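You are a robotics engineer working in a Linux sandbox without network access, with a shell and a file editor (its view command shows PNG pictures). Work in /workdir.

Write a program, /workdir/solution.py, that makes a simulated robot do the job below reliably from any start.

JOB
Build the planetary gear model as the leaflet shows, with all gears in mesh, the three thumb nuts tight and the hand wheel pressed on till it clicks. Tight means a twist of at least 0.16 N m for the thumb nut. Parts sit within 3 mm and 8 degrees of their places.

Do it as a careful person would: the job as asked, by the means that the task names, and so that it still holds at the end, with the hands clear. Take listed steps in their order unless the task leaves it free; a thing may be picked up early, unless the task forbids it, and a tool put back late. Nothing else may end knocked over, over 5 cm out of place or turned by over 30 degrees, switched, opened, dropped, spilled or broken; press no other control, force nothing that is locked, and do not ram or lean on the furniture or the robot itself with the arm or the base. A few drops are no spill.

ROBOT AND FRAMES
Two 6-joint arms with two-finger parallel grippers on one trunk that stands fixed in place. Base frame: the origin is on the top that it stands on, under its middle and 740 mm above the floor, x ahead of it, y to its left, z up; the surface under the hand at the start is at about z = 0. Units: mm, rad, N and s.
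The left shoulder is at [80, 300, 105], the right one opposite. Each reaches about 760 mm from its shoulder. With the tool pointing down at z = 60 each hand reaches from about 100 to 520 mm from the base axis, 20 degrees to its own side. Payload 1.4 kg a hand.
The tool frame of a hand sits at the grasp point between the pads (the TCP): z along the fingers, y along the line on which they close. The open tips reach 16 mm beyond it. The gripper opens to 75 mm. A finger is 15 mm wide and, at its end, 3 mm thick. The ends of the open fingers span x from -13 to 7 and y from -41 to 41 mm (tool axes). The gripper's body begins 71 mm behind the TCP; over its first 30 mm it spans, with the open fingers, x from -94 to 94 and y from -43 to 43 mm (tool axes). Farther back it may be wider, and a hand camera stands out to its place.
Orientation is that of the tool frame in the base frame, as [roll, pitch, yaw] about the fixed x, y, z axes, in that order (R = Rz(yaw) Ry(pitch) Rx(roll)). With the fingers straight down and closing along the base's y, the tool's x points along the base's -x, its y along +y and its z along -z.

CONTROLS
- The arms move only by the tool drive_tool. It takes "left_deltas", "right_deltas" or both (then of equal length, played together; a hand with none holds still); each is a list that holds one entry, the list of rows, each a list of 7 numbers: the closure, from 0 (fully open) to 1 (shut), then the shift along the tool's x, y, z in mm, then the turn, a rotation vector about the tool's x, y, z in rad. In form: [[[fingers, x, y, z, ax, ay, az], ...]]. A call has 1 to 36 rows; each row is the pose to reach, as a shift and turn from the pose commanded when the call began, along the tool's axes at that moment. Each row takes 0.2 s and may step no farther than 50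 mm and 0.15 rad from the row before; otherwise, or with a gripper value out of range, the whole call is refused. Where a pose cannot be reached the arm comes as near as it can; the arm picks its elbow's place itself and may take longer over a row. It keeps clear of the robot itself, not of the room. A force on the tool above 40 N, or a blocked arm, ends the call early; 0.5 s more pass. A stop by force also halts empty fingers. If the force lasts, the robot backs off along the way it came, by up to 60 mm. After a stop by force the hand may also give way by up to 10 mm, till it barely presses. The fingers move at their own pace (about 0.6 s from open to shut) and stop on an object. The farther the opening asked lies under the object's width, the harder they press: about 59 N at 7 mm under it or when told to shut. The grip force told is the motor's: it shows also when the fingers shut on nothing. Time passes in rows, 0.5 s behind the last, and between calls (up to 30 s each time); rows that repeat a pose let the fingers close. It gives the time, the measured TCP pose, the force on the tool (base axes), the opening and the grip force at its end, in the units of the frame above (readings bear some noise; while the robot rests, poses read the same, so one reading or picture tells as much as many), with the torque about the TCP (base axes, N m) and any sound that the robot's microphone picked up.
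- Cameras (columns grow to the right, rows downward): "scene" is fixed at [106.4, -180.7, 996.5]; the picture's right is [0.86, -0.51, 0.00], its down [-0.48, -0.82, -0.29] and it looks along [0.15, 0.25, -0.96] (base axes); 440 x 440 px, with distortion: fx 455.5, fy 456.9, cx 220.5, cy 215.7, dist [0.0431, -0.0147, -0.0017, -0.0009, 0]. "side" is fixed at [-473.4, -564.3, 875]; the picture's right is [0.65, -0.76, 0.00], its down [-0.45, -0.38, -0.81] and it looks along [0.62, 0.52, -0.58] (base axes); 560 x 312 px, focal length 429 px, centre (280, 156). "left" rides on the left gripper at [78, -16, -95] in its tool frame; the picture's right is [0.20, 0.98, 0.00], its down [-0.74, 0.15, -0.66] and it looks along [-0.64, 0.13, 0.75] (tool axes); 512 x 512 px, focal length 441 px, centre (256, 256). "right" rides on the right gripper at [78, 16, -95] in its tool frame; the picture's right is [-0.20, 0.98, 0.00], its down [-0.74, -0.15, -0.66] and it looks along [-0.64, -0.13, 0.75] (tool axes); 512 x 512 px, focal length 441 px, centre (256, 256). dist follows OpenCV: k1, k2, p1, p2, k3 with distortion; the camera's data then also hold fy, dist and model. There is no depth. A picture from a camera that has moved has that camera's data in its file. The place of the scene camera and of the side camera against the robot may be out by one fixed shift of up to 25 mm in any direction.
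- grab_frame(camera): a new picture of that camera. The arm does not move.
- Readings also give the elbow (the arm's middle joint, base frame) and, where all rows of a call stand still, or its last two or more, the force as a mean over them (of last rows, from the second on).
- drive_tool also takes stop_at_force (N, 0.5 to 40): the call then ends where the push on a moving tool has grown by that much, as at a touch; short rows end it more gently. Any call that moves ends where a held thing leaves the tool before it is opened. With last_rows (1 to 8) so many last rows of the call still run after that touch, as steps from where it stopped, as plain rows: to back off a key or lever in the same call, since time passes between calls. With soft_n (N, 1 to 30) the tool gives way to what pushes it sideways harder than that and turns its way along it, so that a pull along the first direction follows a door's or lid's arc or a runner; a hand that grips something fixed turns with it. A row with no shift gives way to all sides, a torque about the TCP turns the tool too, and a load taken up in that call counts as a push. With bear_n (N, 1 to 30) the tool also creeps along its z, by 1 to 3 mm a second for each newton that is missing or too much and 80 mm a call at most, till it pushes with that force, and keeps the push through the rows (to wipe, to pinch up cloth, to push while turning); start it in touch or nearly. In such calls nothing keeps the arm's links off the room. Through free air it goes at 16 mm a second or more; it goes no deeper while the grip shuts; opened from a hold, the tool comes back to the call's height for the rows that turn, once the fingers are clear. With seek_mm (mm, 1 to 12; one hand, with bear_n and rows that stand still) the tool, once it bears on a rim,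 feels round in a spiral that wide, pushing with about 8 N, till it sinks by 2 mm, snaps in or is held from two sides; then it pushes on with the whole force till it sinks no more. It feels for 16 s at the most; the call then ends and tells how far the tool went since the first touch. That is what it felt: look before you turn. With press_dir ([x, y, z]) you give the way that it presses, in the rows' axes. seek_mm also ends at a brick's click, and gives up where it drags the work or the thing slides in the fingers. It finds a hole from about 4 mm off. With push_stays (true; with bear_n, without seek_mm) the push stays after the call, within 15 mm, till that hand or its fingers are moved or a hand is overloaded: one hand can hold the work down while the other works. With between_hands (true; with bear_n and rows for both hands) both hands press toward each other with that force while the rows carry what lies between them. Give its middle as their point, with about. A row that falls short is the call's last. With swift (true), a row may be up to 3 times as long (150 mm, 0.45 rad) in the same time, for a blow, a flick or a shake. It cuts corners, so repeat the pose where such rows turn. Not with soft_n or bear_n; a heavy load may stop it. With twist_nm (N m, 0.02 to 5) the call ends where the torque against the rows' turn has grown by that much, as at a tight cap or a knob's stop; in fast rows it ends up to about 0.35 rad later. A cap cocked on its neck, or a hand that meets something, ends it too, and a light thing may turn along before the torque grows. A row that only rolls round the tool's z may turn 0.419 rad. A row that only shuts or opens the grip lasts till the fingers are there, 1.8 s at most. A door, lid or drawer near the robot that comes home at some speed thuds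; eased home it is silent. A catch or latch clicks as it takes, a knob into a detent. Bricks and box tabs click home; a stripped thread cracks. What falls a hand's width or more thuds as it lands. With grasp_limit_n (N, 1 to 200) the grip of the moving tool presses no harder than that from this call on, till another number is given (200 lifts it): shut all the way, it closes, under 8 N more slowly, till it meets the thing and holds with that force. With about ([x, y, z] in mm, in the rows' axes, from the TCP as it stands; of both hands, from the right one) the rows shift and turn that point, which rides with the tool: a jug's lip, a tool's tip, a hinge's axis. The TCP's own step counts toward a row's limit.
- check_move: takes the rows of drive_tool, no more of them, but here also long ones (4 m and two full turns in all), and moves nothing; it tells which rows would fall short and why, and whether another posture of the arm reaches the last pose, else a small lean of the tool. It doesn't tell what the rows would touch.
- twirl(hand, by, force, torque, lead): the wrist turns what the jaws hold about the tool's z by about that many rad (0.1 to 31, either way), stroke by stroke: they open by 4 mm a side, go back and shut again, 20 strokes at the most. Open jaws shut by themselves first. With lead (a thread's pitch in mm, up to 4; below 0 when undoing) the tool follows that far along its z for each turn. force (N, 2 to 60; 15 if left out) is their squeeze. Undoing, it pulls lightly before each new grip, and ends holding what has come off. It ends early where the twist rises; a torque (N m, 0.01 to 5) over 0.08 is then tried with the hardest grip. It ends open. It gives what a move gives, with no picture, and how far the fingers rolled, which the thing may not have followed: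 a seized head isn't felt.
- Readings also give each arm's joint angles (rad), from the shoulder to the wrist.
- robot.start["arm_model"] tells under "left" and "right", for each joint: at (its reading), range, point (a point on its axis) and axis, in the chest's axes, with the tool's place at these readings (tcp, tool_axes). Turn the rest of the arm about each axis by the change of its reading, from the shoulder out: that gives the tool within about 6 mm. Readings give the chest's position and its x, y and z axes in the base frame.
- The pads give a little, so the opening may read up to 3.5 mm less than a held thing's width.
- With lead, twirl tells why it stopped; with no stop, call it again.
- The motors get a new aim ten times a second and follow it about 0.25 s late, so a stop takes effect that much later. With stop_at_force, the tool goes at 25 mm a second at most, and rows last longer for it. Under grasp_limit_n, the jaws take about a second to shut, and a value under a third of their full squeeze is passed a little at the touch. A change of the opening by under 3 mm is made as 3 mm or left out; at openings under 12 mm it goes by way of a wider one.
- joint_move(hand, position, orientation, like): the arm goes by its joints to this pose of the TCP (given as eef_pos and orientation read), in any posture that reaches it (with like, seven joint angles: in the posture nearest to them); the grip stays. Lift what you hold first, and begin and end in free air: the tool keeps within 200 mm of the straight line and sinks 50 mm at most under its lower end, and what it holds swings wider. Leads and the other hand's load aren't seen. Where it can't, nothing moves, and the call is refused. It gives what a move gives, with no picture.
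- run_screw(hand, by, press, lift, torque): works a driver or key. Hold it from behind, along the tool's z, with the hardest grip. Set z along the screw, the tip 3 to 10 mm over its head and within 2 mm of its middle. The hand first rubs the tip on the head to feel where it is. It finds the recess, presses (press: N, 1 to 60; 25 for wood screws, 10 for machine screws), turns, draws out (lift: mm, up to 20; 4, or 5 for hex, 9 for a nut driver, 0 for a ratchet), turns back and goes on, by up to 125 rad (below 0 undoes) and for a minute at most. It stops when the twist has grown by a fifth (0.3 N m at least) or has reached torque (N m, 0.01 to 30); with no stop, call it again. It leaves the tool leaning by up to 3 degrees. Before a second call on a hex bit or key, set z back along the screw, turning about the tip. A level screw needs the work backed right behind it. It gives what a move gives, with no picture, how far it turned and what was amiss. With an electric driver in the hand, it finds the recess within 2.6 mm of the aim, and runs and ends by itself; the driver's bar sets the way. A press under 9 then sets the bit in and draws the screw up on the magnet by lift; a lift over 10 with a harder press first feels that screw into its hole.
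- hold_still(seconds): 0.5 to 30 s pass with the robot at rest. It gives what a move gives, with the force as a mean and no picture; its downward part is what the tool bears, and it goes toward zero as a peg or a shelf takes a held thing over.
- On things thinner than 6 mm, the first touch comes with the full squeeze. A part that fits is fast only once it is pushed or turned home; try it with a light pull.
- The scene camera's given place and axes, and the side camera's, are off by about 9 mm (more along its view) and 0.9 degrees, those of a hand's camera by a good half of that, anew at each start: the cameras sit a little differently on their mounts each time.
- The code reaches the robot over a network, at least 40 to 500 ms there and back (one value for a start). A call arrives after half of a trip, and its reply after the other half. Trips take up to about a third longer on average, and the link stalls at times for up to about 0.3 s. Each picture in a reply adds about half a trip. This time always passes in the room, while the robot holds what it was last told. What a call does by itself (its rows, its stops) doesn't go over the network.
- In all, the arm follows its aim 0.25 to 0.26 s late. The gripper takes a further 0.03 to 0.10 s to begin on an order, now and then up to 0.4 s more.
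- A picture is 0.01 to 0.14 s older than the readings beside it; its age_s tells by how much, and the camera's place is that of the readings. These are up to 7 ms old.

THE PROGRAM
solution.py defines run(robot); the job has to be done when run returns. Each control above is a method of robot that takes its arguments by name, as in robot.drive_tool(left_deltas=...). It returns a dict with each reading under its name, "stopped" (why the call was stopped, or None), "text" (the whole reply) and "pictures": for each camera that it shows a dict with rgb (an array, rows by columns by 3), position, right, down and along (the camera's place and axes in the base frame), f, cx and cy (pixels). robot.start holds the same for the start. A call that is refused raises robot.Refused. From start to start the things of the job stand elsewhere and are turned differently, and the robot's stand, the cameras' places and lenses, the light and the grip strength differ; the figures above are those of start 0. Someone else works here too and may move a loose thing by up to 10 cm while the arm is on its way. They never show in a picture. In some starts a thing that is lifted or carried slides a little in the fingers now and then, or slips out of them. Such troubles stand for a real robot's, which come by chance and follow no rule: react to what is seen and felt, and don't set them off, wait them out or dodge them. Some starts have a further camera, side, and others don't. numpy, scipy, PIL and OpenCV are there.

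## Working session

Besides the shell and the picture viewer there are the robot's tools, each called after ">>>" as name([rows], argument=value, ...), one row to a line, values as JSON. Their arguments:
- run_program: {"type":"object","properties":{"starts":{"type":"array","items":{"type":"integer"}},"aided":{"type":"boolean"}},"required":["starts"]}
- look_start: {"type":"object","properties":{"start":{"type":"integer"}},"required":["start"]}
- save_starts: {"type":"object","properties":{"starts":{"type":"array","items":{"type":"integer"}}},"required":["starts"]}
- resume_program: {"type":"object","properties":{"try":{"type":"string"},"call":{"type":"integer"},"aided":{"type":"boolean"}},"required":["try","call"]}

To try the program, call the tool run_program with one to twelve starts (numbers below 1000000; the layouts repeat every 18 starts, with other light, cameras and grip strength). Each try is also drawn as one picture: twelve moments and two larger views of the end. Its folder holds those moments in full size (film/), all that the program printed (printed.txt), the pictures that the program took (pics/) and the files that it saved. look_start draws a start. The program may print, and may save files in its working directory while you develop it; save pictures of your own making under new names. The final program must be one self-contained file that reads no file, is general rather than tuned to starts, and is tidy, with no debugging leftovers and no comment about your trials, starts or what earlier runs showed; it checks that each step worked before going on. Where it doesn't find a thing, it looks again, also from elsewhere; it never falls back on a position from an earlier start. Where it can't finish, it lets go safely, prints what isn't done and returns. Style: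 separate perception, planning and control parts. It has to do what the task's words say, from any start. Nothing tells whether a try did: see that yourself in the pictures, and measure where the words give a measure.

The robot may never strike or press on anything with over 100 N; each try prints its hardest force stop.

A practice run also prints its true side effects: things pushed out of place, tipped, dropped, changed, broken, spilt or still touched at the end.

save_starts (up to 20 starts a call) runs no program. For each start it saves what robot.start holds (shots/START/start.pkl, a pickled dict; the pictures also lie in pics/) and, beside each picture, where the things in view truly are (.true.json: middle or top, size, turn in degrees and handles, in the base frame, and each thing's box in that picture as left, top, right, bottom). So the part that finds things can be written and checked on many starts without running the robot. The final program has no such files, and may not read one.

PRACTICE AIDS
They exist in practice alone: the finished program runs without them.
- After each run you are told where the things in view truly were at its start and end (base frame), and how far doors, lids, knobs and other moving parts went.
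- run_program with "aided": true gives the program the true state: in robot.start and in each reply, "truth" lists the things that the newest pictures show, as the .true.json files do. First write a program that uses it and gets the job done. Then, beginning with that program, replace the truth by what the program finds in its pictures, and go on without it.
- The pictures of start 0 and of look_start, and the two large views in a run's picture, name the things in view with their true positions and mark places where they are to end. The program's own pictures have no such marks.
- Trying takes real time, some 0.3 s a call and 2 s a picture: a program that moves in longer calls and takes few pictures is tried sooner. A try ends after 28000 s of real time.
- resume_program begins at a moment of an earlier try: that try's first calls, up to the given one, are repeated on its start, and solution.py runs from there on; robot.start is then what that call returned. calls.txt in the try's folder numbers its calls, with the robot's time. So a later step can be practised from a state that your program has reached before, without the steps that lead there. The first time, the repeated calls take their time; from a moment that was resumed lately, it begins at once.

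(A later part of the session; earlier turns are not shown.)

```bash
cd /workdir && cat src/50*.py
```

```text
# ======================================================================
# Planning: the leaflet's steps, and how to take and carry each part
# ======================================================================

@dataclass(eq=False)
class Step:
    shape: Shape
    at: np.ndarray          # the part's seat, in the base's frame
    entry: float            # the height of its underside when it first meets its pin
    caught: float           # a height below which it has gone onto its pin
    name: str
    placed: np.ndarray = None       # the part's pose in the base's frame, once it is on its pin
    clicked: bool = False
    presses: int = 0
    troubles: int = 0
    avoid: list = field(default_factory=list)       # grasps that have gone wrong

    @property
    def push_fit(self):
        return self.shape in (BEARING, WHEEL)

    @property
    def force(self):
        return 30.0 if self.push_fit else 4.0 if self.shape in (RING, NUT) else 7.0

    @property
    def within(self):
        """How well the part has to be centred for it to go on."""
        return 0.45 if self.shape in (PLANET, RING, BRIDGE) else 0.7

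    @property
    def rest(self):
        """The height to which a push brings the part."""
        return 46.9 if self.shape is NUT else self.at[2]


def leaflet():
    centre = [(np.zeros(3), "")]
    posts = [(p, f" on post {k + 1}") for k, p in enumerate(Base.posts)]
    steps = []
    for shape, places, z, entry, caught in (
            (SPACER, [(np.zeros(3), " on the centre pin")], 0, 28, 20), (SPACER, posts, 0, 51, 43), (BEARING, posts, 8, 51, 45),
            (SUN, centre, 8, 28, 20), (PLANET, posts, 8, 20, 11.5), (RING, centre, 0, 20, 8), (SLEEVE, posts, 15, 51, 43),
            (BRIDGE, centre, 33, 51, 40), (NUT, posts, 39, 51, 48.4), (WHEEL, centre, 44, 54, 50)):
        steps += [Step(shape, p + z * UP, entry, caught, shape.name + where) for p, where in places]
    return steps


def meshed(shape, seat, mounted):
    """A seat, turned as little as it takes for a gear's teeth to fall between those of its neighbours."""
    if shape not in (PLANET, RING):
        return seat
    turns = [PI / 12 - yaw_of(T) if s is SUN else yaw_of(T) for s, T in mounted if s is (SUN if shape is PLANET else PLANET)]
    planet = np.angle(np.exp(12j * np.array(turns)).sum()) / 12
    wanted = planet if shape is PLANET else planet / 3 + PI / 36
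    return seat @ pose(rz(wrap(wanted - yaw_of(seat), shape.period)))


# For each part: the width between the pads, and how high above its underside the fingertips end.
GRIPS = {SPACER: (18.0, 1.5), BEARING: (22.0, -1.5), SUN: (15.8, 22.0), PLANET: (40.0, 2.0), RING: (14.5, 7.0),
         SLEEVE: (13.0, 8.0), BRIDGE: (67.0, -1.5), NUT: (24.0, 4.9), WHEEL: (44.0, 12.5)}
CLEAR = 92.0                # a height above everything on the table
MAST = (0.0, 0.0, -1.0, 48.0, 0.0, 2000.0)
HAND_BODY = np.array([(x, y, -71) for x in np.linspace(-94, 94, 9) for y in (-43, 43)]
                     + [(x, y, -71) for x in (-94, 100) for y in (-20, 0, 20)] + [(-85, 0, -160)])


def grasps(shape, lean, raised=0.0):
    """Poses of the tool, in the part's frame, in which it can hold the part."""
    width, tips = GRIPS[shape]
    height = (tips + raised + 4 + 5 * abs(np.sin(lean))) * UP
    if shape is RING:
        places = [(58.75 * ray(a), a + s * PI / 2) for a in np.arange(0.5, 36, 2) * PI / 18 for s in (1, -1)]
    elif shape is BRIDGE:
        places = [((47 - width / 2) * ray(a), a + s * PI / 2) for a in np.arange(3) * shape.period for s in (1, -1)]
    else:
        places = [(np.zeros(3), a) for a in (np.arange(0.5, 12) * PI / 6 if shape is PLANET else np.arange(24) * PI / 12)]
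    back = 2.0 if shape is PLANET else 0.5
    return [pose(tool_axes(heading, lean), p + height) @ shift(back, 0, 4 - TIP) for p, heading in places]


def finger_points(opening):
    """Points on the outside of the lower fingers."""
    rows = []
    for up, back, thick in ((0, -7, 3), (8, -13, 4.3), (16, -19, 5.6), (28, -30, 7.6), (40, -41, 12.5), (53, -53, 18)):
        rows += [(7, 0, TIP - up), (7, thick, TIP - up), (back / 2, 0.7 * thick, TIP - up), (back, 0, TIP - up), (back, 3, TIP - up)]
    return np.vstack([on_finger(rows, side, opening) for side in (1, -1)])


def hand_points(opening):
    """Points on the outside of the whole hand."""
    roots = [(x, 25, -52) for x in (6, -20, -45, -70)]
    return np.vstack([finger_points(opening), HAND_BODY] + [on_finger(roots, side, opening) for side in (1, -1)])


def on_nut(place, heading):
    """The pose of a tool that turns a nut. It leans, so that the wrist stays nearly over the post."""
    return pose(tool_axes(heading, 0.17), place + (GRIPS[NUT][1] + 4) * UP) @ shift(0.5, 0, 4 - TIP)


WIDEST = 75.0
OPEN_HAND = hand_points(WIDEST)


def opening_for(shape, spare):
    return min(WIDEST, GRIPS[shape][0] + spare)


def tried(hand, tool, avoid):
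    return any(side == hand.side and norm(to_twist(inverse(T) @ tool)[3:]) < 0.4 for side, T in avoid)


@dataclass
class Plan:
    hand: "Hand"
    grasp: np.ndarray       # the tool in the part's frame
    goal: np.ndarray        # the part in the world, where it is to go
    cost: float
    relay: bool = False     # whether the goal is only a place on the table

    def approach(self, shape, T):
        """The way by which the open fingers come to a part at T, in its frame: its direction and its length."""
        if tilt_of(self.grasp @ pose(POINTING_DOWN)) < 0.65:
            return UP, shape.height - GRIPS[shape][1]
        return T[2, :3], shape.radius + 4


class Planner:
    def __init__(self, scene, hands):
        self.scene, self.hands = scene, hands
        self.heights, self.tubes = None, []

    def refresh(self, but=None):
        """Takes note of where things stand now."""
        scene = self.scene
        self.heights = scene.floor.heights()
        self.tubes = [MAST]
        for shape, T in scene.bodies(but):
            lean = np.sin(tilt_of(T))
            for x, y, inner, outer, z0, z1 in shape.tubes():
                outer += (z1 - z0) * lean / 2 + (2.5 if shape in (PLANET, SUN) else 0)
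                middle = apply(T, (x, y, (z0 + z1) / 2))
                self.tubes.append((*middle[:2], inner, outer, 0, middle[2] + (z1 - z0) / 2 + outer * lean + shape.crank))

    def floor(self, points):
        on_base = (np.abs(apply(inverse(self.scene.base.pose), points)[:, :2]) < Base.radius + 1).all(1)
        return np.where(on_base, Base.levels[0], self.scene.floor.at(self.heights, points))

    def clearance(self, tool, opening):
        """How near the hand comes to other things when it goes straight down to this pose."""
        points = apply(tool, hand_points(opening))
        x, y, inner, outer, _, top = np.array(self.tubes).T[:, :, None]
        r = np.hypot(points[:, 0] - x, points[:, 1] - y)
        body = apply(tool, HAND_BODY)
        return min(np.maximum(np.maximum(r - outer, inner - r), points[:, 2] - top).min(), (body[:, 2] - self.floor(body)).min() - 6)

    def headroom(self, tool, opening, level):
        """How far the fingertips stay above the table, the boards and the slate."""
        points = apply(tool, finger_points(opening + 3)[[0, 1, 3, 4, 30, 31, 33, 34]])
        floor = self.floor(points)
        return (points[:, 2] - (np.maximum(floor, 6) if level in (None, 6) else floor)).min()

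    def strain(self, hand, tool, lifts):
        """A cost of having the tool at this pose and at these heights above it; infinite if it cannot."""
        if tool[1, 3] * hand.inward > 135:
            return np.inf
        margin = np.inf
        for lift in lifts:
            u = hand.arm.readings(shift(z=lift) @ tool)
            margin = min(margin, hand.linkage.margin(u))
            if margin < 0.03:
                return np.inf
        gap = self.scene.room.gap(apply(tool, OPEN_HAND))
        if gap < 3:
            return np.inf
        cramped = max(0.0, 110 - norm(apply(tool, [(85, 0, -70), (-35, 0, -110)])[:, :2] - hand.linkage.foot[:2], axis=1).min())
        return 0.08 / margin + 0.15 * u[5] ** 2 + 8 / gap + (cramped / 30) ** 2

    def crowding(self, tool, opening):
        gap = self.clearance(tool, opening)
        return np.inf if gap < 0.5 else 4 / gap

    def admits(self, hand, tool):
        nearer = shift(*4 * ray(bearing_of(hand.linkage.foot - tool[:3, 3]))) @ tool
        return hand.admits(nearer) and hand.admits(shift(z=45) @ tool)

    def picks(self, hand, thing, lean, avoid):
        """The grasps that a hand can take on a part, with their costs, the best first."""
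        shape, found = thing.shape, []
        for k, grasp in enumerate(grasps(shape, lean)):
            tool, opening = thing.pose @ grasp, opening_for(shape, 10)
            raised = max(0.0, 1.2 - self.headroom(tool, opening, thing.level))
            if raised > 6 or tilt_of(tool @ pose(POINTING_DOWN)) > 0.7 or tried(hand, tool, avoid):
                continue
            grasp = shift(z=raised) @ grasp
            tool = thing.pose @ grasp
            cost = self.strain(hand, tool, (0, 45)) + 0.5 * raised + 3 * abs(lean) + 2 * tilt_of(tool @ pose(POINTING_DOWN)) ** 2
            if cost < np.inf:
                found.append((cost + self.crowding(tool, opening), grasp))
        return ((cost, grasp) for cost, grasp in sorted(found, key=lambda item: item[0])
                if cost < np.inf and self.admits(hand, thing.pose @ grasp))

    def put(self, hand, shape, grasp, seat, lift):
        """The best turn of a part on a seat for this grasp: its cost and the part's pose."""
        best = np.inf, seat
        for turn in np.arange(0, 2 * PI - 0.01, max(shape.period, PI / 18) if shape.period else PI / 12):
            goal = seat @ pose(rz(turn))
            tool = goal @ grasp
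            if abs(wrap(bearing_of(-tool[:3, 0]) - bearing_of(tool[:3, 3] - hand.linkage.foot))) < 2.2:
                cost = self.strain(hand, tool, (0, lift))
                if cost < best[0]:
                    best = min(best, (cost + self.crowding(tool, opening_for(shape, 7)), goal), key=lambda item: item[0])
        return best

    def transfer(self, hand, thing, seat, lift, leans, avoid=()):
        """The best way for one hand to bring a part to a seat, or None."""
        plans = []
        for lean in leans:
            for cost, grasp in itertools.islice(self.picks(hand, thing, lean, avoid), 4 if thing.shape in (RING, BRIDGE) else 1):
                if not plans or cost < min(plan.cost for plan in plans):
                    more, goal = self.put(hand, thing.shape, grasp, seat, lift)
                    plans += [Plan(hand, grasp, goal, cost + more)] * int(more < np.inf)
        return min(plans, key=lambda plan: plan.cost, default=None)

    def side_picks(self, hand, thing, avoid):
        """Grasps across a part that lies on its side or its top, leaning toward the end that belongs up."""
        shape, found = thing.shape, []
        middle, opening = apply(thing.pose, shape.middle), opening_for(shape, 10)
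        ways = np.arange(12) * PI / 6 if tilt_of(thing.pose) > 3 else bearing_of(thing.pose[:3, 2]) + np.array([0, PI])
        for way, lean in itertools.product(ways, (0.68, 0.6, 0.4, 0.1, -0.1, -0.4, -0.6, -0.68)):
            tool = pose(tool_axes(way, lean), middle) @ shift(0.5, 0, 4 - TIP)
            raised = max(0.0, 1.0 - self.headroom(tool, opening, 0))
            grasp = inverse(thing.pose) @ shift(z=raised) @ tool
            turn = tilt_of(grasp @ pose(POINTING_DOWN))
            turn = min(turn, PI - turn) if shape.tumble <= PI / 2 else turn
            if raised < 4 and not tried(hand, tool, avoid):
                cost = self.strain(hand, tool, (0, 45)) + self.crowding(thing.pose @ grasp, opening) + 0.5 * raised + 8 * turn
                found += [(cost, grasp)] * int(cost < np.inf)
        return (item for item in sorted(found, key=lambda item: item[0]) if self.admits(hand, thing.pose @ item[1]))

    def stand(self, hand, shape, grasp):
        """The best way to put a part on the table as nearly upright as this grasp allows: its cost and the part's pose."""
        best, place = (np.inf, None), self.spare_place(shape, hand)[:3, 3]
        for heading, lean in itertools.product(np.arange(24) * PI / 12, (0, 0.2, 0.4, 0.6, 0.7, -0.2, -0.4, -0.6, -0.7)):
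            T = shape.centred(tool_axes(heading, lean) @ grasp[:3, :3].T, place)
            T = shift(z=-min(shape.lowest(T), self.headroom(T @ grasp, opening_for(shape, 8), 0) - 2.5)) @ T
            tilt = min(tilt_of(T), PI - tilt_of(T)) if shape.tumble <= PI / 2 else tilt_of(T)
            cost = self.strain(hand, T @ grasp, (0, 30)) + 10 * tilt
            if cost < best[0]:
                best = min(best, (cost + self.crowding(T @ grasp, opening_for(shape, 8)), T), key=lambda item: item[0])
        return best

    def righting(self, hand, thing, avoid):
        """How a hand can turn a part that has fallen over toward upright, or None."""
        for cost, grasp in itertools.islice(self.side_picks(hand, thing, avoid), 3):
            more, goal = self.stand(hand, thing.shape, grasp)
            if more < np.inf:
                return Plan(hand, grasp, goal, cost + more, relay=True)
        return None

    def spare_place(self, shape, hand=None):
        """A bare place on the table, between the arms or else in front of this hand."""
        floor = self.scene.floor
        ideal = np.array([200.0, 0.0]) if hand is None else hand.linkage.foot[:2] * (1, 0.6) + (170, 0)
        points = floor.points[::2, ::2].reshape(-1, 3)
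        points = points[(np.abs(points[:, :2] - ideal - (15, 0)) < 112).all(1)]
        room = floor.at(floor.room(), points)
        for x, y, _, outer, *_ in self.tubes:
            room = np.minimum(room, np.hypot(points[:, 0] - x, points[:, 1] - y) - outer)
        room = np.minimum(room, np.abs(apply(inverse(self.scene.base.pose), points)[:, :2]).max(1) - Base.radius)
        merit = np.minimum(room - shape.radius, 40) - 0.1 * np.abs(points[:, :2] - ideal).sum(1)
        return shift(*points[merit.argmax(), :2])

    def plan(self, step, seat, thing, avoid=()):
        """How to bring a part to its seat: at once, or else first to a place that both hands reach."""
        self.refresh(but=thing)
        leans = (0.0, 0.2, 0.4, -0.2, -0.4, 0.6)
        lift = max(step.entry, Base.post_top) + 12 - step.at[2]
        plans = [self.transfer(hand, thing, seat, lift, leans[:4], avoid) for hand in self.hands]
        best = min(filter(None, plans), key=lambda plan: plan.cost, default=None)
        spare = self.spare_place(step.shape)
        if (best is None or best.cost > 6) and norm(spare[:2, 3] - thing.position[:2]) > 70:
            for plan in filter(None, (self.transfer(hand, thing, spare, 30, leans, avoid) for hand in self.hands)):
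                plan.cost, plan.relay = plan.cost + 4, True
                best = plan if best is None or plan.cost < best.cost else best
        if best is None and tilt_of(thing.pose) > 0.6 and thing.shape.radius < 30:
            plans = [self.righting(hand, thing, avoid) for hand in self.hands]
            best = min(filter(None, plans), key=lambda plan: plan.cost, default=None)
        return best

    def put_aside(self, hand):
        """Where a hand can put down what it holds."""
        self.refresh()
        shape, grasp = hand.load.shape, inverse(hand.load.pose)
        cost, goal = self.stand(hand, shape, grasp)
        return Plan(hand, grasp, self.spare_place(shape) if goal is None else goal, cost, relay=True)

    def regrip(self, shape, T, avoid):
        """How to get hold of a part that is on its pin, or None."""
        self.refresh()
        plans = [Plan(hand, grasp, T, cost) for hand in self.hands for lean in (0.0, 0.2)
                 for cost, grasp in itertools.islice(self.picks(hand, Thing(shape, T), lean, avoid), 1)]
        return min(plans, key=lambda plan: plan.cost, default=None)

    def stroke(self, place):
        """The hand that can turn a nut farthest at one go, and its headings from the first to the last."""
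        strokes = []
        for hand in self.hands:
            headings = bearing_of(place - hand.linkage.foot) + np.arange(1.75, -1.8, -0.14)
            tools = [on_nut(place, heading) for heading in headings]
            margins = [hand.linkage.margin(hand.arm.readings(T)) if self.strain(hand, T, (0,)) < np.inf else 0 for T in tools]
            for _, run in itertools.groupby(zip(headings, margins), key=lambda item: item[1] > 0.08):
                run = np.array(list(run))
                run = run[max(0, len(run) - 22) // 2:][:22]
                strokes += [(np.minimum(run[:, 1], 0.2).sum(), hand, run[:, 0])] * int(run[0, 1] > 0.08 and len(run) > 3)
        return max(strokes, key=lambda stroke: stroke[0], default=(0, None, None))[1:]
```

```bash
cd /workdir && cat src/60*.py
```

```text
# ======================================================================
# Control: moving one hand
# ======================================================================

class Trouble(Exception):
    """A step went wrong. The text says how; `place` is where a part went missing."""

    def __init__(self, text, place=None):
        super().__init__(text)
        self.place = place


class Hand:
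    def __init__(self, robot, side):
        self.robot, self.side, self.room = robot, side, Room()
        start = robot.start
        self.linkage = Linkage(start["arm_model"][side], np.array(start["chest position"]))
        self.inward = -1 if side == "left" else 1
        self.u, self.slack, self.jitter = None, np.zeros(6), np.zeros(6)
        self.load, self.clicked = None, False
        self.offsets = [np.zeros(3)]    # how far the poses that come with pictures lie from the readings
        self.note(start)
        self.closure = float(np.clip(1 - self.opening / WIDEST, 0, 1))
        self.arm = ArmModel(self.linkage, side, measure_mount([Picture(start["pictures"][side])], side, self.opening))

    def note(self, reply, passed=()):
        """Takes in the readings of a reply; `passed` are the joint angles on the way there."""
        key = self.side + "_"
        self.told = np.array(reply[key + "eef_pos"])
        self.reading = pose(Rotation.from_euler("xyz", reply[key + "orientation"]).as_matrix(), self.told + np.median(self.offsets, 0))
        self.opening, self.force = reply[key + "grip_width"], np.array(reply[key + "contact_force"])
        self.torque = np.array(reply[key + "wrist_torque"])
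        self.stopped = reply.get("stopped")
        self.clicked |= any(word in str(reply.get("heard")) for word in ("snap", "click"))
        self.fell_short = any("out of reach" in name for name in reply)
        for u in [*passed, self.linkage.angles(self.reading)]:
            if u is not None:
                if self.u is not None:
                    self.slack = np.clip(self.slack + (u - self.u) / ArmModel.PLAY, -1, 1)
                self.u = u
        if self.load and self.opening < 0.6 * self.load.width:
            shape, self.load = self.load.shape, None
            raise Trouble(f"the {shape.name} has slipped from the fingers", self.tool[:3, 3])

    @property
    def tool(self):
        return self.arm.tool(self.u, self.slack) @ from_twist(self.jitter)

    def drive(self, rows, **options):
        """Plays rows of twists from the commanded pose."""
        rows = [[self.closure, *map(float, row)] for row in rows]
        return self.robot.drive_tool(**{self.side + "_deltas": [rows]}, **options)

    def follow(self, path, **options):
        """Goes through poses, given as they would be read. Tells whether it got to the end."""
        longest = 0.44 if options.get("swift") else 0.148
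        while path:
            path = self.straight(self.reading, path[0], 45) + path[1:]
            rows = np.array([to_twist(inverse(self.reading) @ T) for T in path[:36]])
            count = 1 + int(np.cumprod(norm(np.diff(rows[:, 3:], axis=0), axis=1) < longest).sum())
            reply = self.drive(rows[:count], **options)
            self.note(reply, [] if reply.get("stopped") else [self.linkage.angles(T) for T in path[:count - 1]])
            if self.stopped or self.fell_short:
                return False
            path = path[count:]
        return True

    def trace(self, poses, **options):
        """Goes through true poses that lie close together."""
        return self.follow([self.linkage.chain(self.aim(T))[0] for T in poses], **options)

    def aim(self, T):
        """The joint readings that put the tool at T."""
        T = T @ inverse(from_twist(self.jitter))
        u = self.arm.readings(T, self.slack)
        if u is not None:
            u = self.arm.readings(T, np.clip(self.slack + (u - self.u) / ArmModel.PLAY, -1, 1))
        if self.linkage.margin(u) < -0.01:
            raise Trouble(f"the {self.side} hand cannot reach a pose")
        return u

    def admits(self, T):
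        """Whether the hand keeps clear of the robot's own body at a pose that it can reach."""
        if norm(T[:2, 3] - self.linkage.foot[:2]) > 200 and norm(T[:2, 3]) > 230:
            return True
        row = to_twist(inverse(self.reading) @ self.linkage.chain(self.arm.readings(T))[0])
        text = self.robot.check_move(**{self.side + "_deltas": [[[0.0, *map(float, row)]]]})["text"]
        return "robot's body" not in text or "no clear posture" not in text

    def straight(self, start, goal, step):
        move = to_twist(inverse(start) @ goal)
        n = int(max(norm(move[:3]) / step, norm(move[3:]) / 0.12)) + 1
        return [start @ from_twist(move * k / n) for k in range(1, n + 1)]

    def move(self, *goals, step=30.0, **options):
        """Goes in straight lines through true poses."""
        path = [self.reading]
        for T in goals:
            path += self.straight(path[-1], self.linkage.chain(self.aim(T))[0], step)
        if not self.follow(path[1:], **options) and self.stopped:
            raise Trouble(f"the {self.side} hand was stopped: {self.stopped}")

    def settle(self, goal, within=0.6, tries=3):
        """Comes down onto a true pose. The joints stick, so each try ends with the same descent."""
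        if norm(self.tool[:3, 3] - goal[:3, 3]) > 3:
            self.move(goal, step=6)
        for _ in range(tries):
            miss = self.tool[:3, 3] - goal[:3, 3]
            if norm(miss[:2]) < within and abs(miss[2]) < 2 * within:
                break
            self.move(*(shift(*0.3 * miss + z * UP) @ goal for z in (7, 7, 3.5, 0)))

    def way_down(self):
        """The direction, in the axes of the rows, in which the tool truly goes straight down."""
        way = (inverse(self.reading) @ self.linkage.chain(self.aim(shift(z=-20) @ self.tool))[0])[:3, 3]
        return [float(x) for x in way / norm(way)]

    def press(self, force, seconds):
        """Goes straight down until it pushes with this force."""
        self.note(self.drive(np.zeros((int(np.clip(5 * seconds, 5, 36)), 6)), bear_n=force, press_dir=self.way_down()))

    def rise(self, by):
        """Goes straight up by this much, or as far as the arm can."""
        here = self.tool
        for z in np.arange(by, 4, -5):
            if self.linkage.margin(self.arm.readings(shift(z=z) @ here)) > 0.02:
                return self.move(shift(z=min(z, 10)) @ here, shift(z=z) @ here, step=12)

    def swing(self, start, goal):
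        """A way between two joint readings along which the tool's height changes evenly."""
        ends = [self.linkage.chain(u)[0] for u in (start, goal)]
        for n in itertools.count(1):
            path = [self.linkage.chain(start + (goal - start) * s)[0] for s in np.linspace(0, 1, n + 1)]
            for T, z in zip(path, np.linspace(ends[0][2, 3], ends[1][2, 3], n + 1)):
                T[2, 3] = z
            steps = np.array([to_twist(inverse(a) @ b) for a, b in zip(path, path[1:])])
            if norm(steps[:, :3], axis=1).max() < 45 and norm(steps[:, 3:], axis=1).max() < 0.125:
                return path[1:]

    def underside(self):
        """The lowest points of the fingers and of their load."""
        points = np.array([(x, y, TIP) for x in (-7, 7) for y in (-41, 41)])
        if self.load:
            points = np.r_[points, apply(self.load.pose, arc(self.load.shape.radius, 0, self.load.shape.radius / 2)[:, :3])]
        return points

    def lowest(self, T):
        return apply(T, self.underside())[:, 2].min()

    def aloft(self, T):
        """A pose above T that is clear of everything, drawn in or leaned out as far as the arm needs."""
        T = shift(y=-self.room.overlap(T[:3, 3], max(75, norm(self.underside(), axis=1).max() + 5))) @ T
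        out = bearing_of(T[:3, 3] - self.linkage.foot)
        changes = itertools.product(range(-90, 150, 10), np.arange(0, 0.8, 0.1))
        for back, lean in sorted(changes, key=lambda c: abs(c[0]) + 200 * c[1]):
            above = pose(rz(out) @ ry(-lean) @ rz(-out) @ T[:3, :3], T[:3, 3] - back * ray(out))
            above[2, 3] += max(0.0, CLEAR - self.lowest(above))
            roomy = norm(above[:2, 3] - self.linkage.foot[:2]) > 140
            if roomy and self.linkage.margin(self.arm.readings(above)) > 0.015 and self.admits(above):
                return above
        raise Trouble(f"the {self.side} hand cannot rise from a pose")

    def drawn_in(self, u, reach):
        """Joint readings like these, with the tool no farther than this from the arm's foot."""
        if norm(self.linkage.chain(u)[0][:2, 3] - self.linkage.foot[:2]) <= reach:
            return u
        return np.r_[self.aim(self.post(reach, self.inward * np.degrees(u[0])))[:5], u[5]]

    def squeeze(self, path):
        """How much nearer to the furniture a way comes than it should."""
        points = np.r_[OPEN_HAND, self.underside()]
        clouds = [apply(self.arm.tool(u, 0.0), points) for u in map(self.linkage.angles, path) if u is not None]
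        gaps = [self.room.gap(a + (b - a) * s) for a, b in zip(clouds, clouds[1:]) for s in np.linspace(0, 1, 4)] or [0.0]
        return min(12, gaps[0], gaps[-1]) - min(gaps)

    def route(self, start, goal, attempt):
        """A swing between two joint readings, drawn in as far as it takes to pass the furniture, and more on later attempts."""
        routes = []
        for reach in (np.inf, 220, 170, 170 if self.load else 120)[attempt + bool(attempt):]:
            ends = [start, self.drawn_in(start, reach), self.drawn_in(goal, reach), goal]
            path = [T for a, b in zip(ends, ends[1:]) if a is not b for T in self.swing(a, b)]
            routes.append((self.squeeze([self.linkage.chain(start)[0], *path]), path))
            if routes[-1][0] < 1:
                break
        return min(routes, key=lambda route: route[0])[1]

    def travel(self, goal, within=8.0):
        """Rises, swings over, and comes down to a true pose."""
        for attempt in range(3):
            here, path = self.tool, [self.reading]
            self.jitter = np.zeros(6)
            if self.lowest(here) < CLEAR - 5:
                path += self.straight(path[-1], self.linkage.chain(self.aim(self.aloft(here)))[0], 35)
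            low = self.lowest(goal) < CLEAR
            path += self.route(self.linkage.angles(path[-1]), self.aim(self.aloft(goal) if low else goal), attempt)
            if low:
                path += self.straight(path[-1], self.linkage.chain(self.aim(goal))[0], 20)
            if self.follow(path[1:]) or not self.stopped and norm(self.tool[:3, 3] - goal[:3, 3]) < within:
                return
            if self.stopped:
                break
        raise Trouble(f"the {self.side} hand was stopped on its way: {self.stopped or 'out of reach'}")

    def grip(self, opening, force=200):
        self.closure = float(np.clip(1 - opening / WIDEST, 0, 1))
        self.note(self.drive([np.zeros(6)], grasp_limit_n=force))

    def let_go(self, spare=8.0):
        self.load = None
        self.grip(self.opening + spare)

    def feel(self):
        self.note(self.robot.hold_still(seconds=0.6))

    def frame(self):
        return self.robot.grab_frame(camera=self.side)["pictures"][self.side]

    def view(self):
        picture = Picture(self.frame(), self.arm.balance)
        picture.mask_gripper(self.arm.mount, self.opening)
        reading = picture.reported @ inverse(nominal_mount(self.side))
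        self.offsets = self.offsets[-8:] + [reading[:3, 3] - self.told]
        u = self.linkage.angles(reading)
        if u is not None:
            self.u, self.reading = u, reading
        return View(self.arm, self.u, self.slack, picture)

    def carried(self, view):
        """The part in the fingers, if any, as a list of (shape, pose)."""
        return [(self.load.shape, view.tool @ self.load.pose)] if self.load else []

    def post(self, reach, angle):
        """A pose high above the table, at this distance from the arm's foot and this angle toward the other arm."""
        heading = self.inward * np.radians(angle)
        for height, lean in ((140, 0), (125, 0), (112, 0), (112, 0.1), (112, 0.2)):
            T = pose(tool_axes(heading, lean), (*(self.linkage.foot + reach * ray(heading))[:2], height))
            T[2, 3] += max(0.0, CLEAR - self.lowest(T))
            if self.linkage.margin(self.arm.readings(T)) > 0.07:
                break
        return T

    def can_go(self, T):
        roomy = self.room.gap(apply(T, OPEN_HAND)) > 10 and T[1, 3] * self.inward < 135
        return roomy and self.linkage.margin(self.arm.readings(T)) > 0.06

    def lookout(self, point, turn=0.0, lean=0.0, roll=0.0, distance=90.0):
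        """A pose, high above the table, from which the camera sees a point."""
        heading = bearing_of(point - self.linkage.foot)
        for back, more in sorted(itertools.product(range(-60, 250, 10), (0, 0.1, 0.2)), key=lambda c: abs(c[0]) + 550 * c[1]):
            R = rz(heading) @ ry(-more) @ tool_axes(turn, lean, roll)
            T = pose(R, point - R @ (-45, 0, distance) - back * ray(heading + turn / 2))
            T[2, 3] = max(T[2, 3], 115)
            if self.can_go(T) and norm(T[:2, 3] - self.linkage.foot[:2]) > 100:
                return T
        return None

    def park(self):
        if norm(self.tool[:3, 3] - self.post(170, -5)[:3, 3]) > 40:
            self.travel(self.post(170, -5), within=30)
```

```bash
cd /workdir && cat src/70*.py
```

```text
# ======================================================================
# Control: looking for things
# ======================================================================

class Scout:
    """Moves the hand cameras about to calibrate the arms and to find the parts."""

    FIND = ((200, 25), (200, 55), (300, 45), (300, 20), (120, 60), (200, 0), (330, 60), (260, 70), (330, 75))
    BASE_VIEWS = ((0, 0, 0, 90), (1.0, 0, 0, 90), (-1.0, 0, 0, 90), (-0.5, 0.3, 0.3, 130), (0.5, 0.3, -0.3, 130), (0, 0.35, 0, 170))
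    SWEEP = ((340, 50), (340, 25), (340, 0), (320, -20), (220, -35), (220, 0), (220, 72), (120, 105), (120, 55), (120, 5), (120, -45))
    SPOTS = [np.array([x, y, 0.0]) for x in (110, 250, 390) for y in range(-520, 640, 145)]

    def __init__(self, scene, hands, steps):
        self.scene, self.hands, self.steps = scene, hands, steps
        self.swept = []         # the hands that have looked over their side of the table

    def call(self, hand):
        """Has the other hand make room for this one."""
        for other in self.hands:
            if other is not hand:
                other.park()

    def nearest(self, point):
        hand = min(self.hands, key=lambda h: norm(point[:2] - h.linkage.foot[:2]))
        self.call(hand)
        return hand

    def needed(self, shape):
        return sum(step.shape is shape and step.placed is None for step in self.steps)

    def lacking(self):
        found = [t.shape for t in self.scene.parts if trust(t) > 0.25 and self.scene.missed(t) < 2]
        return {shape for shape in LOOKS if found.count(shape) < self.needed(shape)}

    def look(self, hand, parts=None, shaded=None):
        """Takes a picture and brings the map up to date with it."""
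        view = hand.view()
        self.scene.observe(view, hand.carried(view), parts, shaded)
        hand.jitter = view.jitter
        return view

    def watch(self, hand):
        """Takes a picture in which the base should be seen where it is believed to be."""
        view, scene = self.look(hand, []), self.scene
        score = scene.base.scores.get(view.number, 1.0)
        if scene.base not in view.fits and score < 0.35 and not scene.refind_base(view, hand.carried(view)) and score < 0.2:
            raise Trouble("the base is not where it was")
        hand.jitter = view.jitter
        return view

    def visit(self, hand, T):
        """Looks from a pose, if the hand can go there."""
        if T is None or not hand.can_go(T):
            return None
        hand.travel(T, within=np.inf)
        view = self.look(hand)
        view.picture.forget()
        return view

    def measure_camera(self, hand):
        """Measures the camera's place on the hand from the fingers, seen against several backgrounds."""
        pictures = []
        for reach, angle in ((220, 10), (130, 40), (130, 5), (200, 25)):
            hand.travel(hand.post(reach, angle), within=np.inf)
            pictures.append(Picture(hand.frame()))
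        hand.arm.seen_mount = measure_mount(pictures, hand.side, hand.opening)
        hand.arm.set(hand.arm.x)

    def calibrate(self, hand):
        """Measures an arm's errors from views of the base. Tells whether it has found the base."""
        scene = self.scene
        self.call(hand)
        if not any(view.arm is hand.arm for view in scene.map.views):
            self.measure_camera(hand)
        places = [hand.lookout(scene.base.position, *view) for view in self.BASE_VIEWS] if scene.base else []
        for T in places + [hand.post(*place) for place in self.FIND]:
            if hand.arm not in scene.greys:
                self.visit(hand, T)
        for view in self.BASE_VIEWS if hand.arm in scene.greys else ():
            self.visit(hand, hand.lookout(scene.base.position, *view))
        return hand.arm in scene.greys

    def sweep(self, hand):
        scene = self.scene
        if hand.side == "left":
            for turn in (0.0, 0.5):
                self.visit(hand, hand.lookout(scene.room.bench[:3, 3] * (1, 1, 0) - (50, 50, 0), turn))
            scene.room.find_bench(scene.map.views[-2:])
        for reach, angle in self.SWEEP:
            self.visit(hand, hand.post(reach, angle))
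        self.swept.append(hand)

    def survey(self):
        scene = self.scene
        for hand in self.hands * 2:
            if hand not in self.swept and self.calibrate(hand):
                self.sweep(hand)
        if len(self.swept) < len(self.hands):
            raise Trouble("a hand's camera does not find the base")
        for view in scene.map.views:
            if view.arm in scene.greys:
                view.picture.balance = view.arm.balance
                scene.observe(view)
                scene.explore(view, LOOKS)
                view.picture.forget()
        scene.weed()
        scene.settle()
        self.confirm([t for t in scene.parts if trust(t) < 0.6 or tilt_of(t.pose) > 0.3])
        self.search()

    def confirm(self, things):
        """Looks at doubtful parts from two more sides, and from a third if they may have fallen over."""
        for thing in things:
            hand = self.nearest(thing.position)
            views = [self.visit(hand, hand.lookout(thing.position, turn)) for turn in (0.7, -0.7)]
            if thing.level is None or trust(thing) < 0.3:
                views.append(self.visit(hand, hand.lookout(thing.position, lean=-0.15, distance=75)))
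                self.scene.reorient(thing, [view for view in views if view])
        self.scene.weed()
        self.scene.settle()

    def search(self, near=None, turns=(0.0,)):
        """Looks round a point, and then all over the table, until no part is lacking."""
        scene = self.scene
        if near is None:
            coverage = scene.floor.coverage()
            spots = sorted(self.SPOTS, key=lambda spot: scene.floor.at(coverage, spot))
        else:
            near = near * (1, 1, 0)
            spots = [near, *(near + 80 * ray(k * PI / 2) for k in range(4)), *sorted(self.SPOTS, key=lambda spot: norm(spot - near))]
        for turn, spot in itertools.product(turns, spots):
            shapes, known = self.lacking(), scene.parts
            if not shapes:
                return
            hand = self.nearest(spot)
            view = self.visit(hand, hand.lookout(spot, turn))
            if view:
                for raised in (0, 22, 40) if norm(spot - scene.base.position) < 170 else (0,):
                    scene.explore(view, shapes, raised, tumbled=True)
                self.confirm([t for t in scene.parts if t not in known])

    def base_views(self, hand):
        """Views of the base from one side after another. If it has been moved, it is found again."""
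        found = False
        for k in range(len(self.BASE_VIEWS) + len(self.FIND)):
            wide = k - len(self.BASE_VIEWS)
            T = hand.lookout(self.scene.base.position, *self.BASE_VIEWS[k]) if wide < 0 else hand.post(*self.FIND[wide])
            view = self.visit(hand, T)
            if view and (self.scene.base in view.fits or self.scene.refind_base(view, hand.carried(view), anywhere=True)):
                found = True
                yield view
        if not found:
            raise Trouble("the base is not to be found")
```

```bash
cd /workdir && cat src/80*.py
```

```text
# ======================================================================
# Control: taking parts and putting them on
# ======================================================================

class Fitter:
    PITCH = 1.25            # of the posts' thread
    TWIST = 0.23            # N m with which a nut is tightened, over what it takes to run it down

    def __init__(self, scene, scout, planner):
        self.scene, self.scout, self.planner = scene, scout, planner

    def close_on(self, plan, shape, T):
        """Lowers the open fingers round a part at T and shuts them."""
        hand, grasp = plan.hand, plan.grasp
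        hand.move(T @ grasp, step=4)
        short = (inverse(T) @ hand.tool - grasp)[:3, 3] @ plan.approach(shape, T)[0]
        if short > 4.5:
            raise Trouble(f"the fingers do not get down round the {shape.name}", T[:3, 3])
        if short > 0.8:
            hand.move(T @ grasp)
        miss = to_twist(inverse(hand.tool) @ T @ grasp)
        expected = from_twist(miss * (1, 0, 1, 0, 1, 0)) @ inverse(grasp)
        hand.grip(0)
        if abs(hand.opening + 1.5 - GRIPS[shape][0]) > 3:
            hand.grip(max(hand.opening + 6, opening_for(shape, 10)))
            raise Trouble(f"the fingers have not closed on the {shape.name}", T[:3, 3])
        hand.load = Load(shape, expected, expected, hand.opening)

    def clear_off(self, hand, least=0.0):
        """Goes straight up, by at least this much, until the hand and its load are above the posts."""
        over_base = norm(hand.tool[:2, 3] - self.scene.base.position[:2]) < 110
        hand.rise(max(least, (Base.levels[0] + Base.post_top + 14 if over_base else 40) - hand.lowest(hand.tool)))

    def take(self, plan, thing):
        hand, shape, scene = plan.hand, thing.shape, self.scene
        self.scout.call(hand)
        hand.closure = 0.0
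        way, length = plan.approach(shape, thing.pose)
        hand.travel(shift(z=25) @ thing.pose @ shift(*20 * way) @ plan.grasp)
        thing = scene.renew(thing, (3, 3, 3, 0.05, 0.05, 0.1))
        try:
            for k in range(2):
                if thing not in self.scout.look(hand, shaded=thing).fits:
                    raise Trouble(f"the {shape.name} is not where it was seen", thing.position)
                if k:
                    hand.grip(opening_for(shape, 10))
                hand.settle(thing.pose @ shift(*(length + 7 - 3 * k) * way) @ plan.grasp, tries=2 * k, within=1.0)
            self.close_on(plan, shape, thing.pose)
        except Trouble:
            scene.misses.append(thing.position)
            raise
        finally:
            scene.map.remove(thing)
        self.clear_off(hand, 40)

    def set_down(self, plan):
        hand, shape = plan.hand, plan.hand.load.shape
        hand.travel(shift(z=20) @ plan.goal @ inverse(hand.load.pose))
        self.scene.fit_held(self.scout.look(hand), hand.load)
        for z in (6, -1.5):
            hand.move(shift(z=z) @ plan.goal @ inverse(hand.load.pose), step=5)
        T = hand.tool @ hand.load.pose
        hand.let_go()
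        self.clear_off(hand, 35)
        if tilt_of(T) < 0.15:
            self.scene.note_part(shape, pose(rz(yaw_of(T)), T[:3, 3] * (1, 1, 0)))
        else:
            hand.grip(WIDEST)
            self.scout.search(T[:3, 3])

    def sight(self, hand, seat):
        """Measures the base, the part in the hand and the gears it must mesh with. Gives the seat, turned to suit these."""
        view, shape = self.scout.watch(hand), hand.load.shape
        self.scene.fit_held(view, hand.load)
        if shape in (PLANET, RING):
            seated = [on for _, on in self.scene.fit_gears(view, hand.carried(view))]
            if shape is RING and not all(seated):
                raise Trouble("a planet gear seems to be off its seat")
        return meshed(shape, seat, self.scene.model.mounted)

    def over(self, hand, seat, height):
        """The tool's pose that holds its part over a seat, this high above the slate."""
        return self.scene.base.pose @ shift(z=height - seat[2, 3]) @ seat @ inverse(hand.load.pose)

    def height(self, hand):
        return (inverse(self.scene.base.pose) @ hand.tool @ hand.load.pose)[2, 3]

    def align(self, hand, step, seat, aside):
        """Brings the part in the hand just over its pin, or a little aside of it, until a picture shows it there."""
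        for k in range(5):
            within = step.within * (1 + k / 8)
            hand.settle(self.over(hand, aside @ seat, step.entry + 3), 0.8 * within)
            seat = self.sight(hand, seat)
            miss = to_twist(inverse(self.scene.base.pose @ aside @ seat) @ hand.tool @ hand.load.pose)
            if norm(miss[:2]) < within and abs(miss[5]) * step.shape.radius * bool(step.shape.period) < 1.5 * within:
                break
        return seat

    def push(self, hand, step):
        """Pushes the part in the hand down for as long as it goes. Gives the height at which it ends."""
        height, hand.clicked = self.height(hand), False
        for _ in range(5):
            before = height
            hand.press(step.force, 2 + max(0.0, height - step.rest) / min(14, 1.3 * step.force))
            if step.push_fit:
                hand.press(3, 1.6)
            height = self.height(hand)
            step.clicked |= hand.clicked
            if height < step.rest + 1.5 or height > before - 3 or not step.push_fit and height > step.entry - 8:
                break
        return height

    def leave(self, hand, step, seat, height):
        """Lets go of a part on its pin, and looks how it sits."""
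        shape, scene = step.shape, self.scene
        step.placed = shift(z=max(0.0, height - seat[2, 3])) @ seat
        hand.let_go()
        self.clear_off(hand, shape.height + shape.crank - GRIPS[shape][1] + 10)
        view = self.scout.watch(hand)
        found = scene.find_on_pin(view, shape, seat, step.entry)
        step.placed = step.placed if found is None else found
        scene.fit_gears(view, [(shape, scene.base.pose @ step.placed)])

    def mount(self, step, plan):
        hand, scene = plan.hand, self.scene
        seat = pose(rz(yaw_of(inverse(scene.base.pose) @ plan.goal)), step.at)
        hand.travel(self.over(hand, seat, max(65, step.entry + 12)))
        scene.renew(scene.base, (1, 1, 5, 0.05, 0.05, 0.01))
        seat = self.sight(hand, seat)
        hand.move(self.over(hand, seat, max(59, step.entry + 9)), self.over(hand, seat, step.entry + 9), step=8)
        for attempt in range(7):
            seat = self.align(hand, step, seat, shift(*0.6 * (attempt > 1) * ray(2.4 * attempt)))
            height = self.push(hand, step)
            if height < step.caught:
                return self.leave(hand, step, seat, height)
            hand.move(*(self.over(hand, seat, step.entry + z) for z in (16, 16, 12, 9)), step=8)
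        raise Trouble(f"the {step.name} does not go on")

    def press_again(self, step):
        """Takes hold of a part that stands too high on its pin, and pushes it once more."""
        scene, shape = self.scene, step.shape
        plan = self.planner.regrip(shape, scene.base.pose @ step.placed, step.avoid)
        if not plan:
            raise Trouble(f"no hand can get at the {step.name}")
        hand = plan.hand
        self.scout.call(hand)
        hand.grip(opening_for(shape, 9))
        hand.travel(scene.base.pose @ shift(z=max(15, 62 - step.placed[2, 3])) @ step.placed @ plan.grasp)
        self.scout.watch(hand)
        hand.settle(scene.base.pose @ shift(z=shape.height - GRIPS[shape][1] + 4) @ step.placed @ plan.grasp, 1.0, 2)
        self.close_on(plan, shape, scene.base.pose @ step.placed)
        self.leave(hand, step, pose(step.placed[:3, :3], step.at), self.push(hand, step))

    def nut_place(self, step):
        return apply(self.scene.base.pose, step.placed[:3, 3])

    def look_at_nut(self, hand, step):
        self.scene.renew(self.scene.base, (1.5, 1.5, 1, 0.01, 0.01, 0.02))
        T, fit = self.scene.fit_mounted(self.scout.watch(hand), NUT, step.placed, lift=1.5)
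        if fit.score > 0.35:
            step.placed[2, 3] = T[2, 3]

    def turn_nut(self, hand, step, angles, **options):
        """Turns the shut hand clockwise about the post through these angles. Gives how far it has turned."""
        axis, start = shift(*self.nut_place(step)), hand.tool
        hand.trace([axis @ pose(rz(-a), -a * self.PITCH / 2 / PI * UP) @ inverse(axis) @ start for a in angles], **options)
        return (0.1 - yaw_of(hand.tool @ inverse(start))) % (2 * PI) - 0.1

    def snug(self, hand, step, running, most):
        """Turns a nut on in small steps with the hardest grip, until the wrist bears the twist asked for."""
        hand.grip(0)
        turned, twists = 0.0, [0.0]
        while turned < most and len(twists) < 30 and min(twists[-2:]) < self.TWIST:
            turned += self.turn_nut(hand, step, [0.05] * 3)
            twists.append(hand.torque[2] - running)
        return turned, min(twists[-2:]) >= self.TWIST or np.median(twists[-7:]) > 0.8 * self.TWIST

    def tighten(self, step):
        """Runs a nut down stroke by stroke, and tightens it."""
        hand, headings = self.planner.stroke(self.nut_place(step))
        if not hand:
            raise Trouble(f"no hand can turn the {step.name}")
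        self.scout.call(hand)
        turns = headings[0] - headings
        turned, frictions, heights, stiff = turns[len(turns) // 2], [], [], False
        hand.grip(opening_for(NUT, 9))
        hand.travel(on_nut(self.nut_place(step) + 20 * UP, headings[0] - turned))
        self.look_at_nut(hand, step)
        hand.move(on_nut(self.nut_place(step), headings[0] - turned), step=8)
        for stroke in range(int(110 / turns[-1])):
            back = np.linspace(turned, 0, int(abs(turned) / 0.36) + 2)
            if not hand.trace([on_nut(self.nut_place(step), headings[0] - a) for a in [*back, 0]], swift=True) and hand.stopped:
                raise Trouble(f"the {hand.side} hand was stopped: {hand.stopped}")
            if stroke % 3 == 0 or step.placed[2, 3] < step.at[2] + 0.5:
                self.look_at_nut(hand, step)
                heights.append(step.placed[2, 3])
            hand.settle(on_nut(self.nut_place(step), headings[0]), 1.4, 1)
            stalled = len(heights) > 1 and heights[-1] > heights[-2] - 0.08 * turns[-1]
            down = step.placed[2, 3] < step.at[2] + 2.2
            tight = False
            if stiff or stalled and down:
                turned, tight = self.snug(hand, step, np.clip(np.median(frictions or [0.06]), 0.03, 0.15), min(1.0, turns[-1]))
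                stiff, heights = False, heights[-1:]
            else:
                hand.grip(0, force=25)
                if abs(hand.opening + 1 - GRIPS[NUT][0]) > 3:
                    raise Trouble(f"the fingers have not closed on the {step.name}")
                pressing = dict(bear_n=5, press_dir=hand.way_down()) if stalled else {}
                turned = self.turn_nut(hand, step, turns[1:], twist_nm=0.12, **pressing)
                stiff = bool(hand.stopped)
                frictions += [hand.torque[2]] * (not stiff)
            step.placed[2, 3] = max(step.at[2], step.placed[2, 3] - turned * self.PITCH / 2 / PI)
            hand.grip(opening_for(NUT, 9))
            if tight:
                self.clear_off(hand)
                if not down:
                    raise Trouble(f"the {step.name} jams on its thread")
                return
        raise Trouble(f"the {step.name} does not get tight")


# ======================================================================
# Control: the job, step by step
# ======================================================================

class Job:
    PATIENCE = 8            # troubles that one step may have

    def __init__(self, robot):
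        self.hands = [Hand(robot, side) for side in ("left", "right")]
        self.scene = Scene(hand.arm for hand in self.hands)
        for hand in self.hands:
            hand.room = self.scene.room
        self.steps, self.done = leaflet(), []
        self.scout = Scout(self.scene, self.hands, self.steps)
        self.planner = Planner(self.scene, self.hands)
        self.fitter = Fitter(self.scene, self.scout, self.planner)
        self.errors = (Trouble, robot.Refused, np.linalg.LinAlgError)

    def choose(self, step):
        """The plan for a step, and the part to take for it. One that has fallen on the base goes first."""
        def cost(plan, thing):
            return plan.cost + 3 * scene.missed(thing) - 20 * (norm(thing.position[:2] - scene.base.position[:2]) < Base.radius)

        scene = self.scene
        things = sorted((t for t in scene.parts if t.shape is step.shape), key=lambda t: scene.missed(t) - trust(t))
        seat = scene.base.pose @ meshed(step.shape, shift(*step.at), scene.model.mounted)
        if not things:
            raise Trouble(f"no {step.shape.name} is to be seen")
        for avoid in (step.avoid, []):
            plans = [(self.planner.plan(step, seat, thing, avoid), thing) for thing in things[:self.scout.needed(step.shape)]]
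            if any(plan for plan, _ in plans):
                return min(((plan, thing) for plan, thing in plans if plan), key=lambda item: cost(*item))
        raise Trouble(f"no {step.shape.name} is within reach")

    def bring(self, step):
        """Puts a step's part on its pin, by way of the other hand if need be."""
        for _ in range(5):
            self.scene.map.fold()
            plan, thing = self.choose(step)
            step.avoid.append((plan.hand.side, thing.pose @ plan.grasp))
            self.fitter.take(plan, thing)
            if not plan.relay:
                self.fitter.mount(step, plan)
            else:
                self.fitter.set_down(plan)
            step.avoid.pop()
            if not plan.relay:
                return
        raise Trouble(f"the {step.name} cannot be brought to the base")

    def advance(self, step):
        """Does what a step needs next."""
        if step.placed is None:
            return self.bring(step)
        excess = step.placed[2, 3] - step.rest
        silent = step.shape is WHEEL and not step.clicked
        if (excess > (2.2 if step.shape is NUT else 1.2) or silent) and step.presses < 2 + step.push_fit:
            step.presses += 1
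            return self.fitter.press_again(step)
        if excess > 2.5 and step.shape is not NUT:
            step.presses = 0
            if not step.push_fit:
                self.scene.note_part(step.shape, self.scene.base.pose @ step.placed)
                step.placed = None
            raise Trouble(f"the {step.name} does not go down to its seat")
        if silent:
            print("The hand wheel is down on its shaft, but no click was heard.")
        if step.shape is NUT:
            self.fitter.tighten(step)
        self.scene.model.mounted.append((step.shape, pose(step.placed[:3, :3], step.at)))
        self.done.append(self.steps.pop(0))
        if step.shape is RING:
            self.check_planets()

    def check_planets(self):
        """Looks whether the ring has tipped a planet gear, and if so puts its step back on the list."""
        votes = {k: [] for k, step in enumerate(self.done) if step.shape is PLANET}
        for view in itertools.islice(self.scout.base_views(self.scout.nearest(self.scene.base.position)), 3):
            for k, seated in self.scene.fit_gears(view):
                votes[k].append(seated)
            if all(any(seated) for seated in votes.values()):
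                return
        for k in sorted((k for k, seated in votes.items() if seated and not any(seated)), reverse=True):
            step = self.done.pop(k)
            step.placed, step.presses = shift(z=2) @ self.scene.model.mounted.pop(k)[1], 0
            step.troubles += 1
            self.steps.insert(0, step)

    def get_clear(self, step):
        """Brings the hands up from their work. A part that is caught on its pin is left there."""
        for hand in self.hands:
            hand.feel()
            if hand.load:
                T = inverse(self.scene.base.pose) @ hand.tool @ hand.load.pose
                if norm(T[:2, 3] - step.at[:2]) < 4 and T[2, 3] < step.caught:
                    step.placed = pose(rz(yaw_of(T)), (*step.at[:2], max(T[2, 3], step.at[2])))
                    hand.let_go()
            elif hand.closure == 1 and hand.opening > 5:
                hand.let_go()
            self.fitter.clear_off(hand)

    def recover(self, step, place):
        """After a trouble: frees the hands, and finds out anew where the base and the parts are."""
        self.get_clear(step)
        hand = next((hand for hand in self.hands if hand.load), None)
        if hand:
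            next(self.scout.base_views(hand))
            self.fitter.set_down(self.planner.put_aside(hand))
        for hand in self.hands:
            hand.grip(WIDEST)
        if place is None or norm(place - self.scene.base.position) < 150:
            self.check_pin(step)
        if step.shape is RING:
            self.check_planets()
        urgent = step.placed is None and not any(t.shape is step.shape and not self.scene.missed(t) for t in self.scene.parts)
        self.scout.search(place, (0.0, 0.8, -0.8) if urgent else (0.0,))

    def check_pin(self, step):
        """Looks whether a step's part is on its pin."""
        found, sure = [], step.placed is not None
        for view in itertools.islice(self.scout.base_views(self.scout.nearest(self.scene.base.position)), 3):
            if not sure and step.shape not in self.scout.lacking():
                return
            found.append(self.scene.find_on_pin(view, step.shape, shift(*step.at), step.entry))
        found = [T for T in found if T is not None]
        if len(found) > 1:
            step.placed = sorted(found, key=lambda T: T[2, 3])[len(found) // 2]

    def survey(self):
        for _ in range(3):
            try:
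                return self.scout.survey()
            except self.errors as error:
                print(f"looking round: {error}")
        raise Trouble("the table cannot be surveyed")

    def build(self):
        trouble = None
        while self.steps:
            step = self.steps[0]
            try:
                if trouble:
                    self.recover(step, getattr(trouble, "place", None))
                    trouble = None
                else:
                    self.advance(step)
            except self.errors as error:
                print(f"{step.name}: {error}")
                trouble, step.troubles = error, step.troubles + 1
            if step.troubles > self.PATIENCE:
                raise Trouble(f"the {step.name} has gone wrong too often")

    def stand_back(self):
        """Puts down what the hands hold, and takes them clear of the work."""
        if self.steps and self.scene.base:
            with contextlib.suppress(*self.errors):
                self.get_clear(self.steps[0])
        for hand in self.hands:
            with contextlib.suppress(*self.errors):
                if hand.load:
                    self.fitter.set_down(self.planner.put_aside(hand))
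            with contextlib.suppress(*self.errors):
                hand.park()


def run(robot):
    job = Job(robot)
    try:
        job.survey()
        job.build()
    except job.errors as error:
        print(f"Stopped: {error}.")
    job.stand_back()
    print("Not done: " + ", ".join(step.name for step in job.steps) + "." if job.steps else "The gear model is built.")
```

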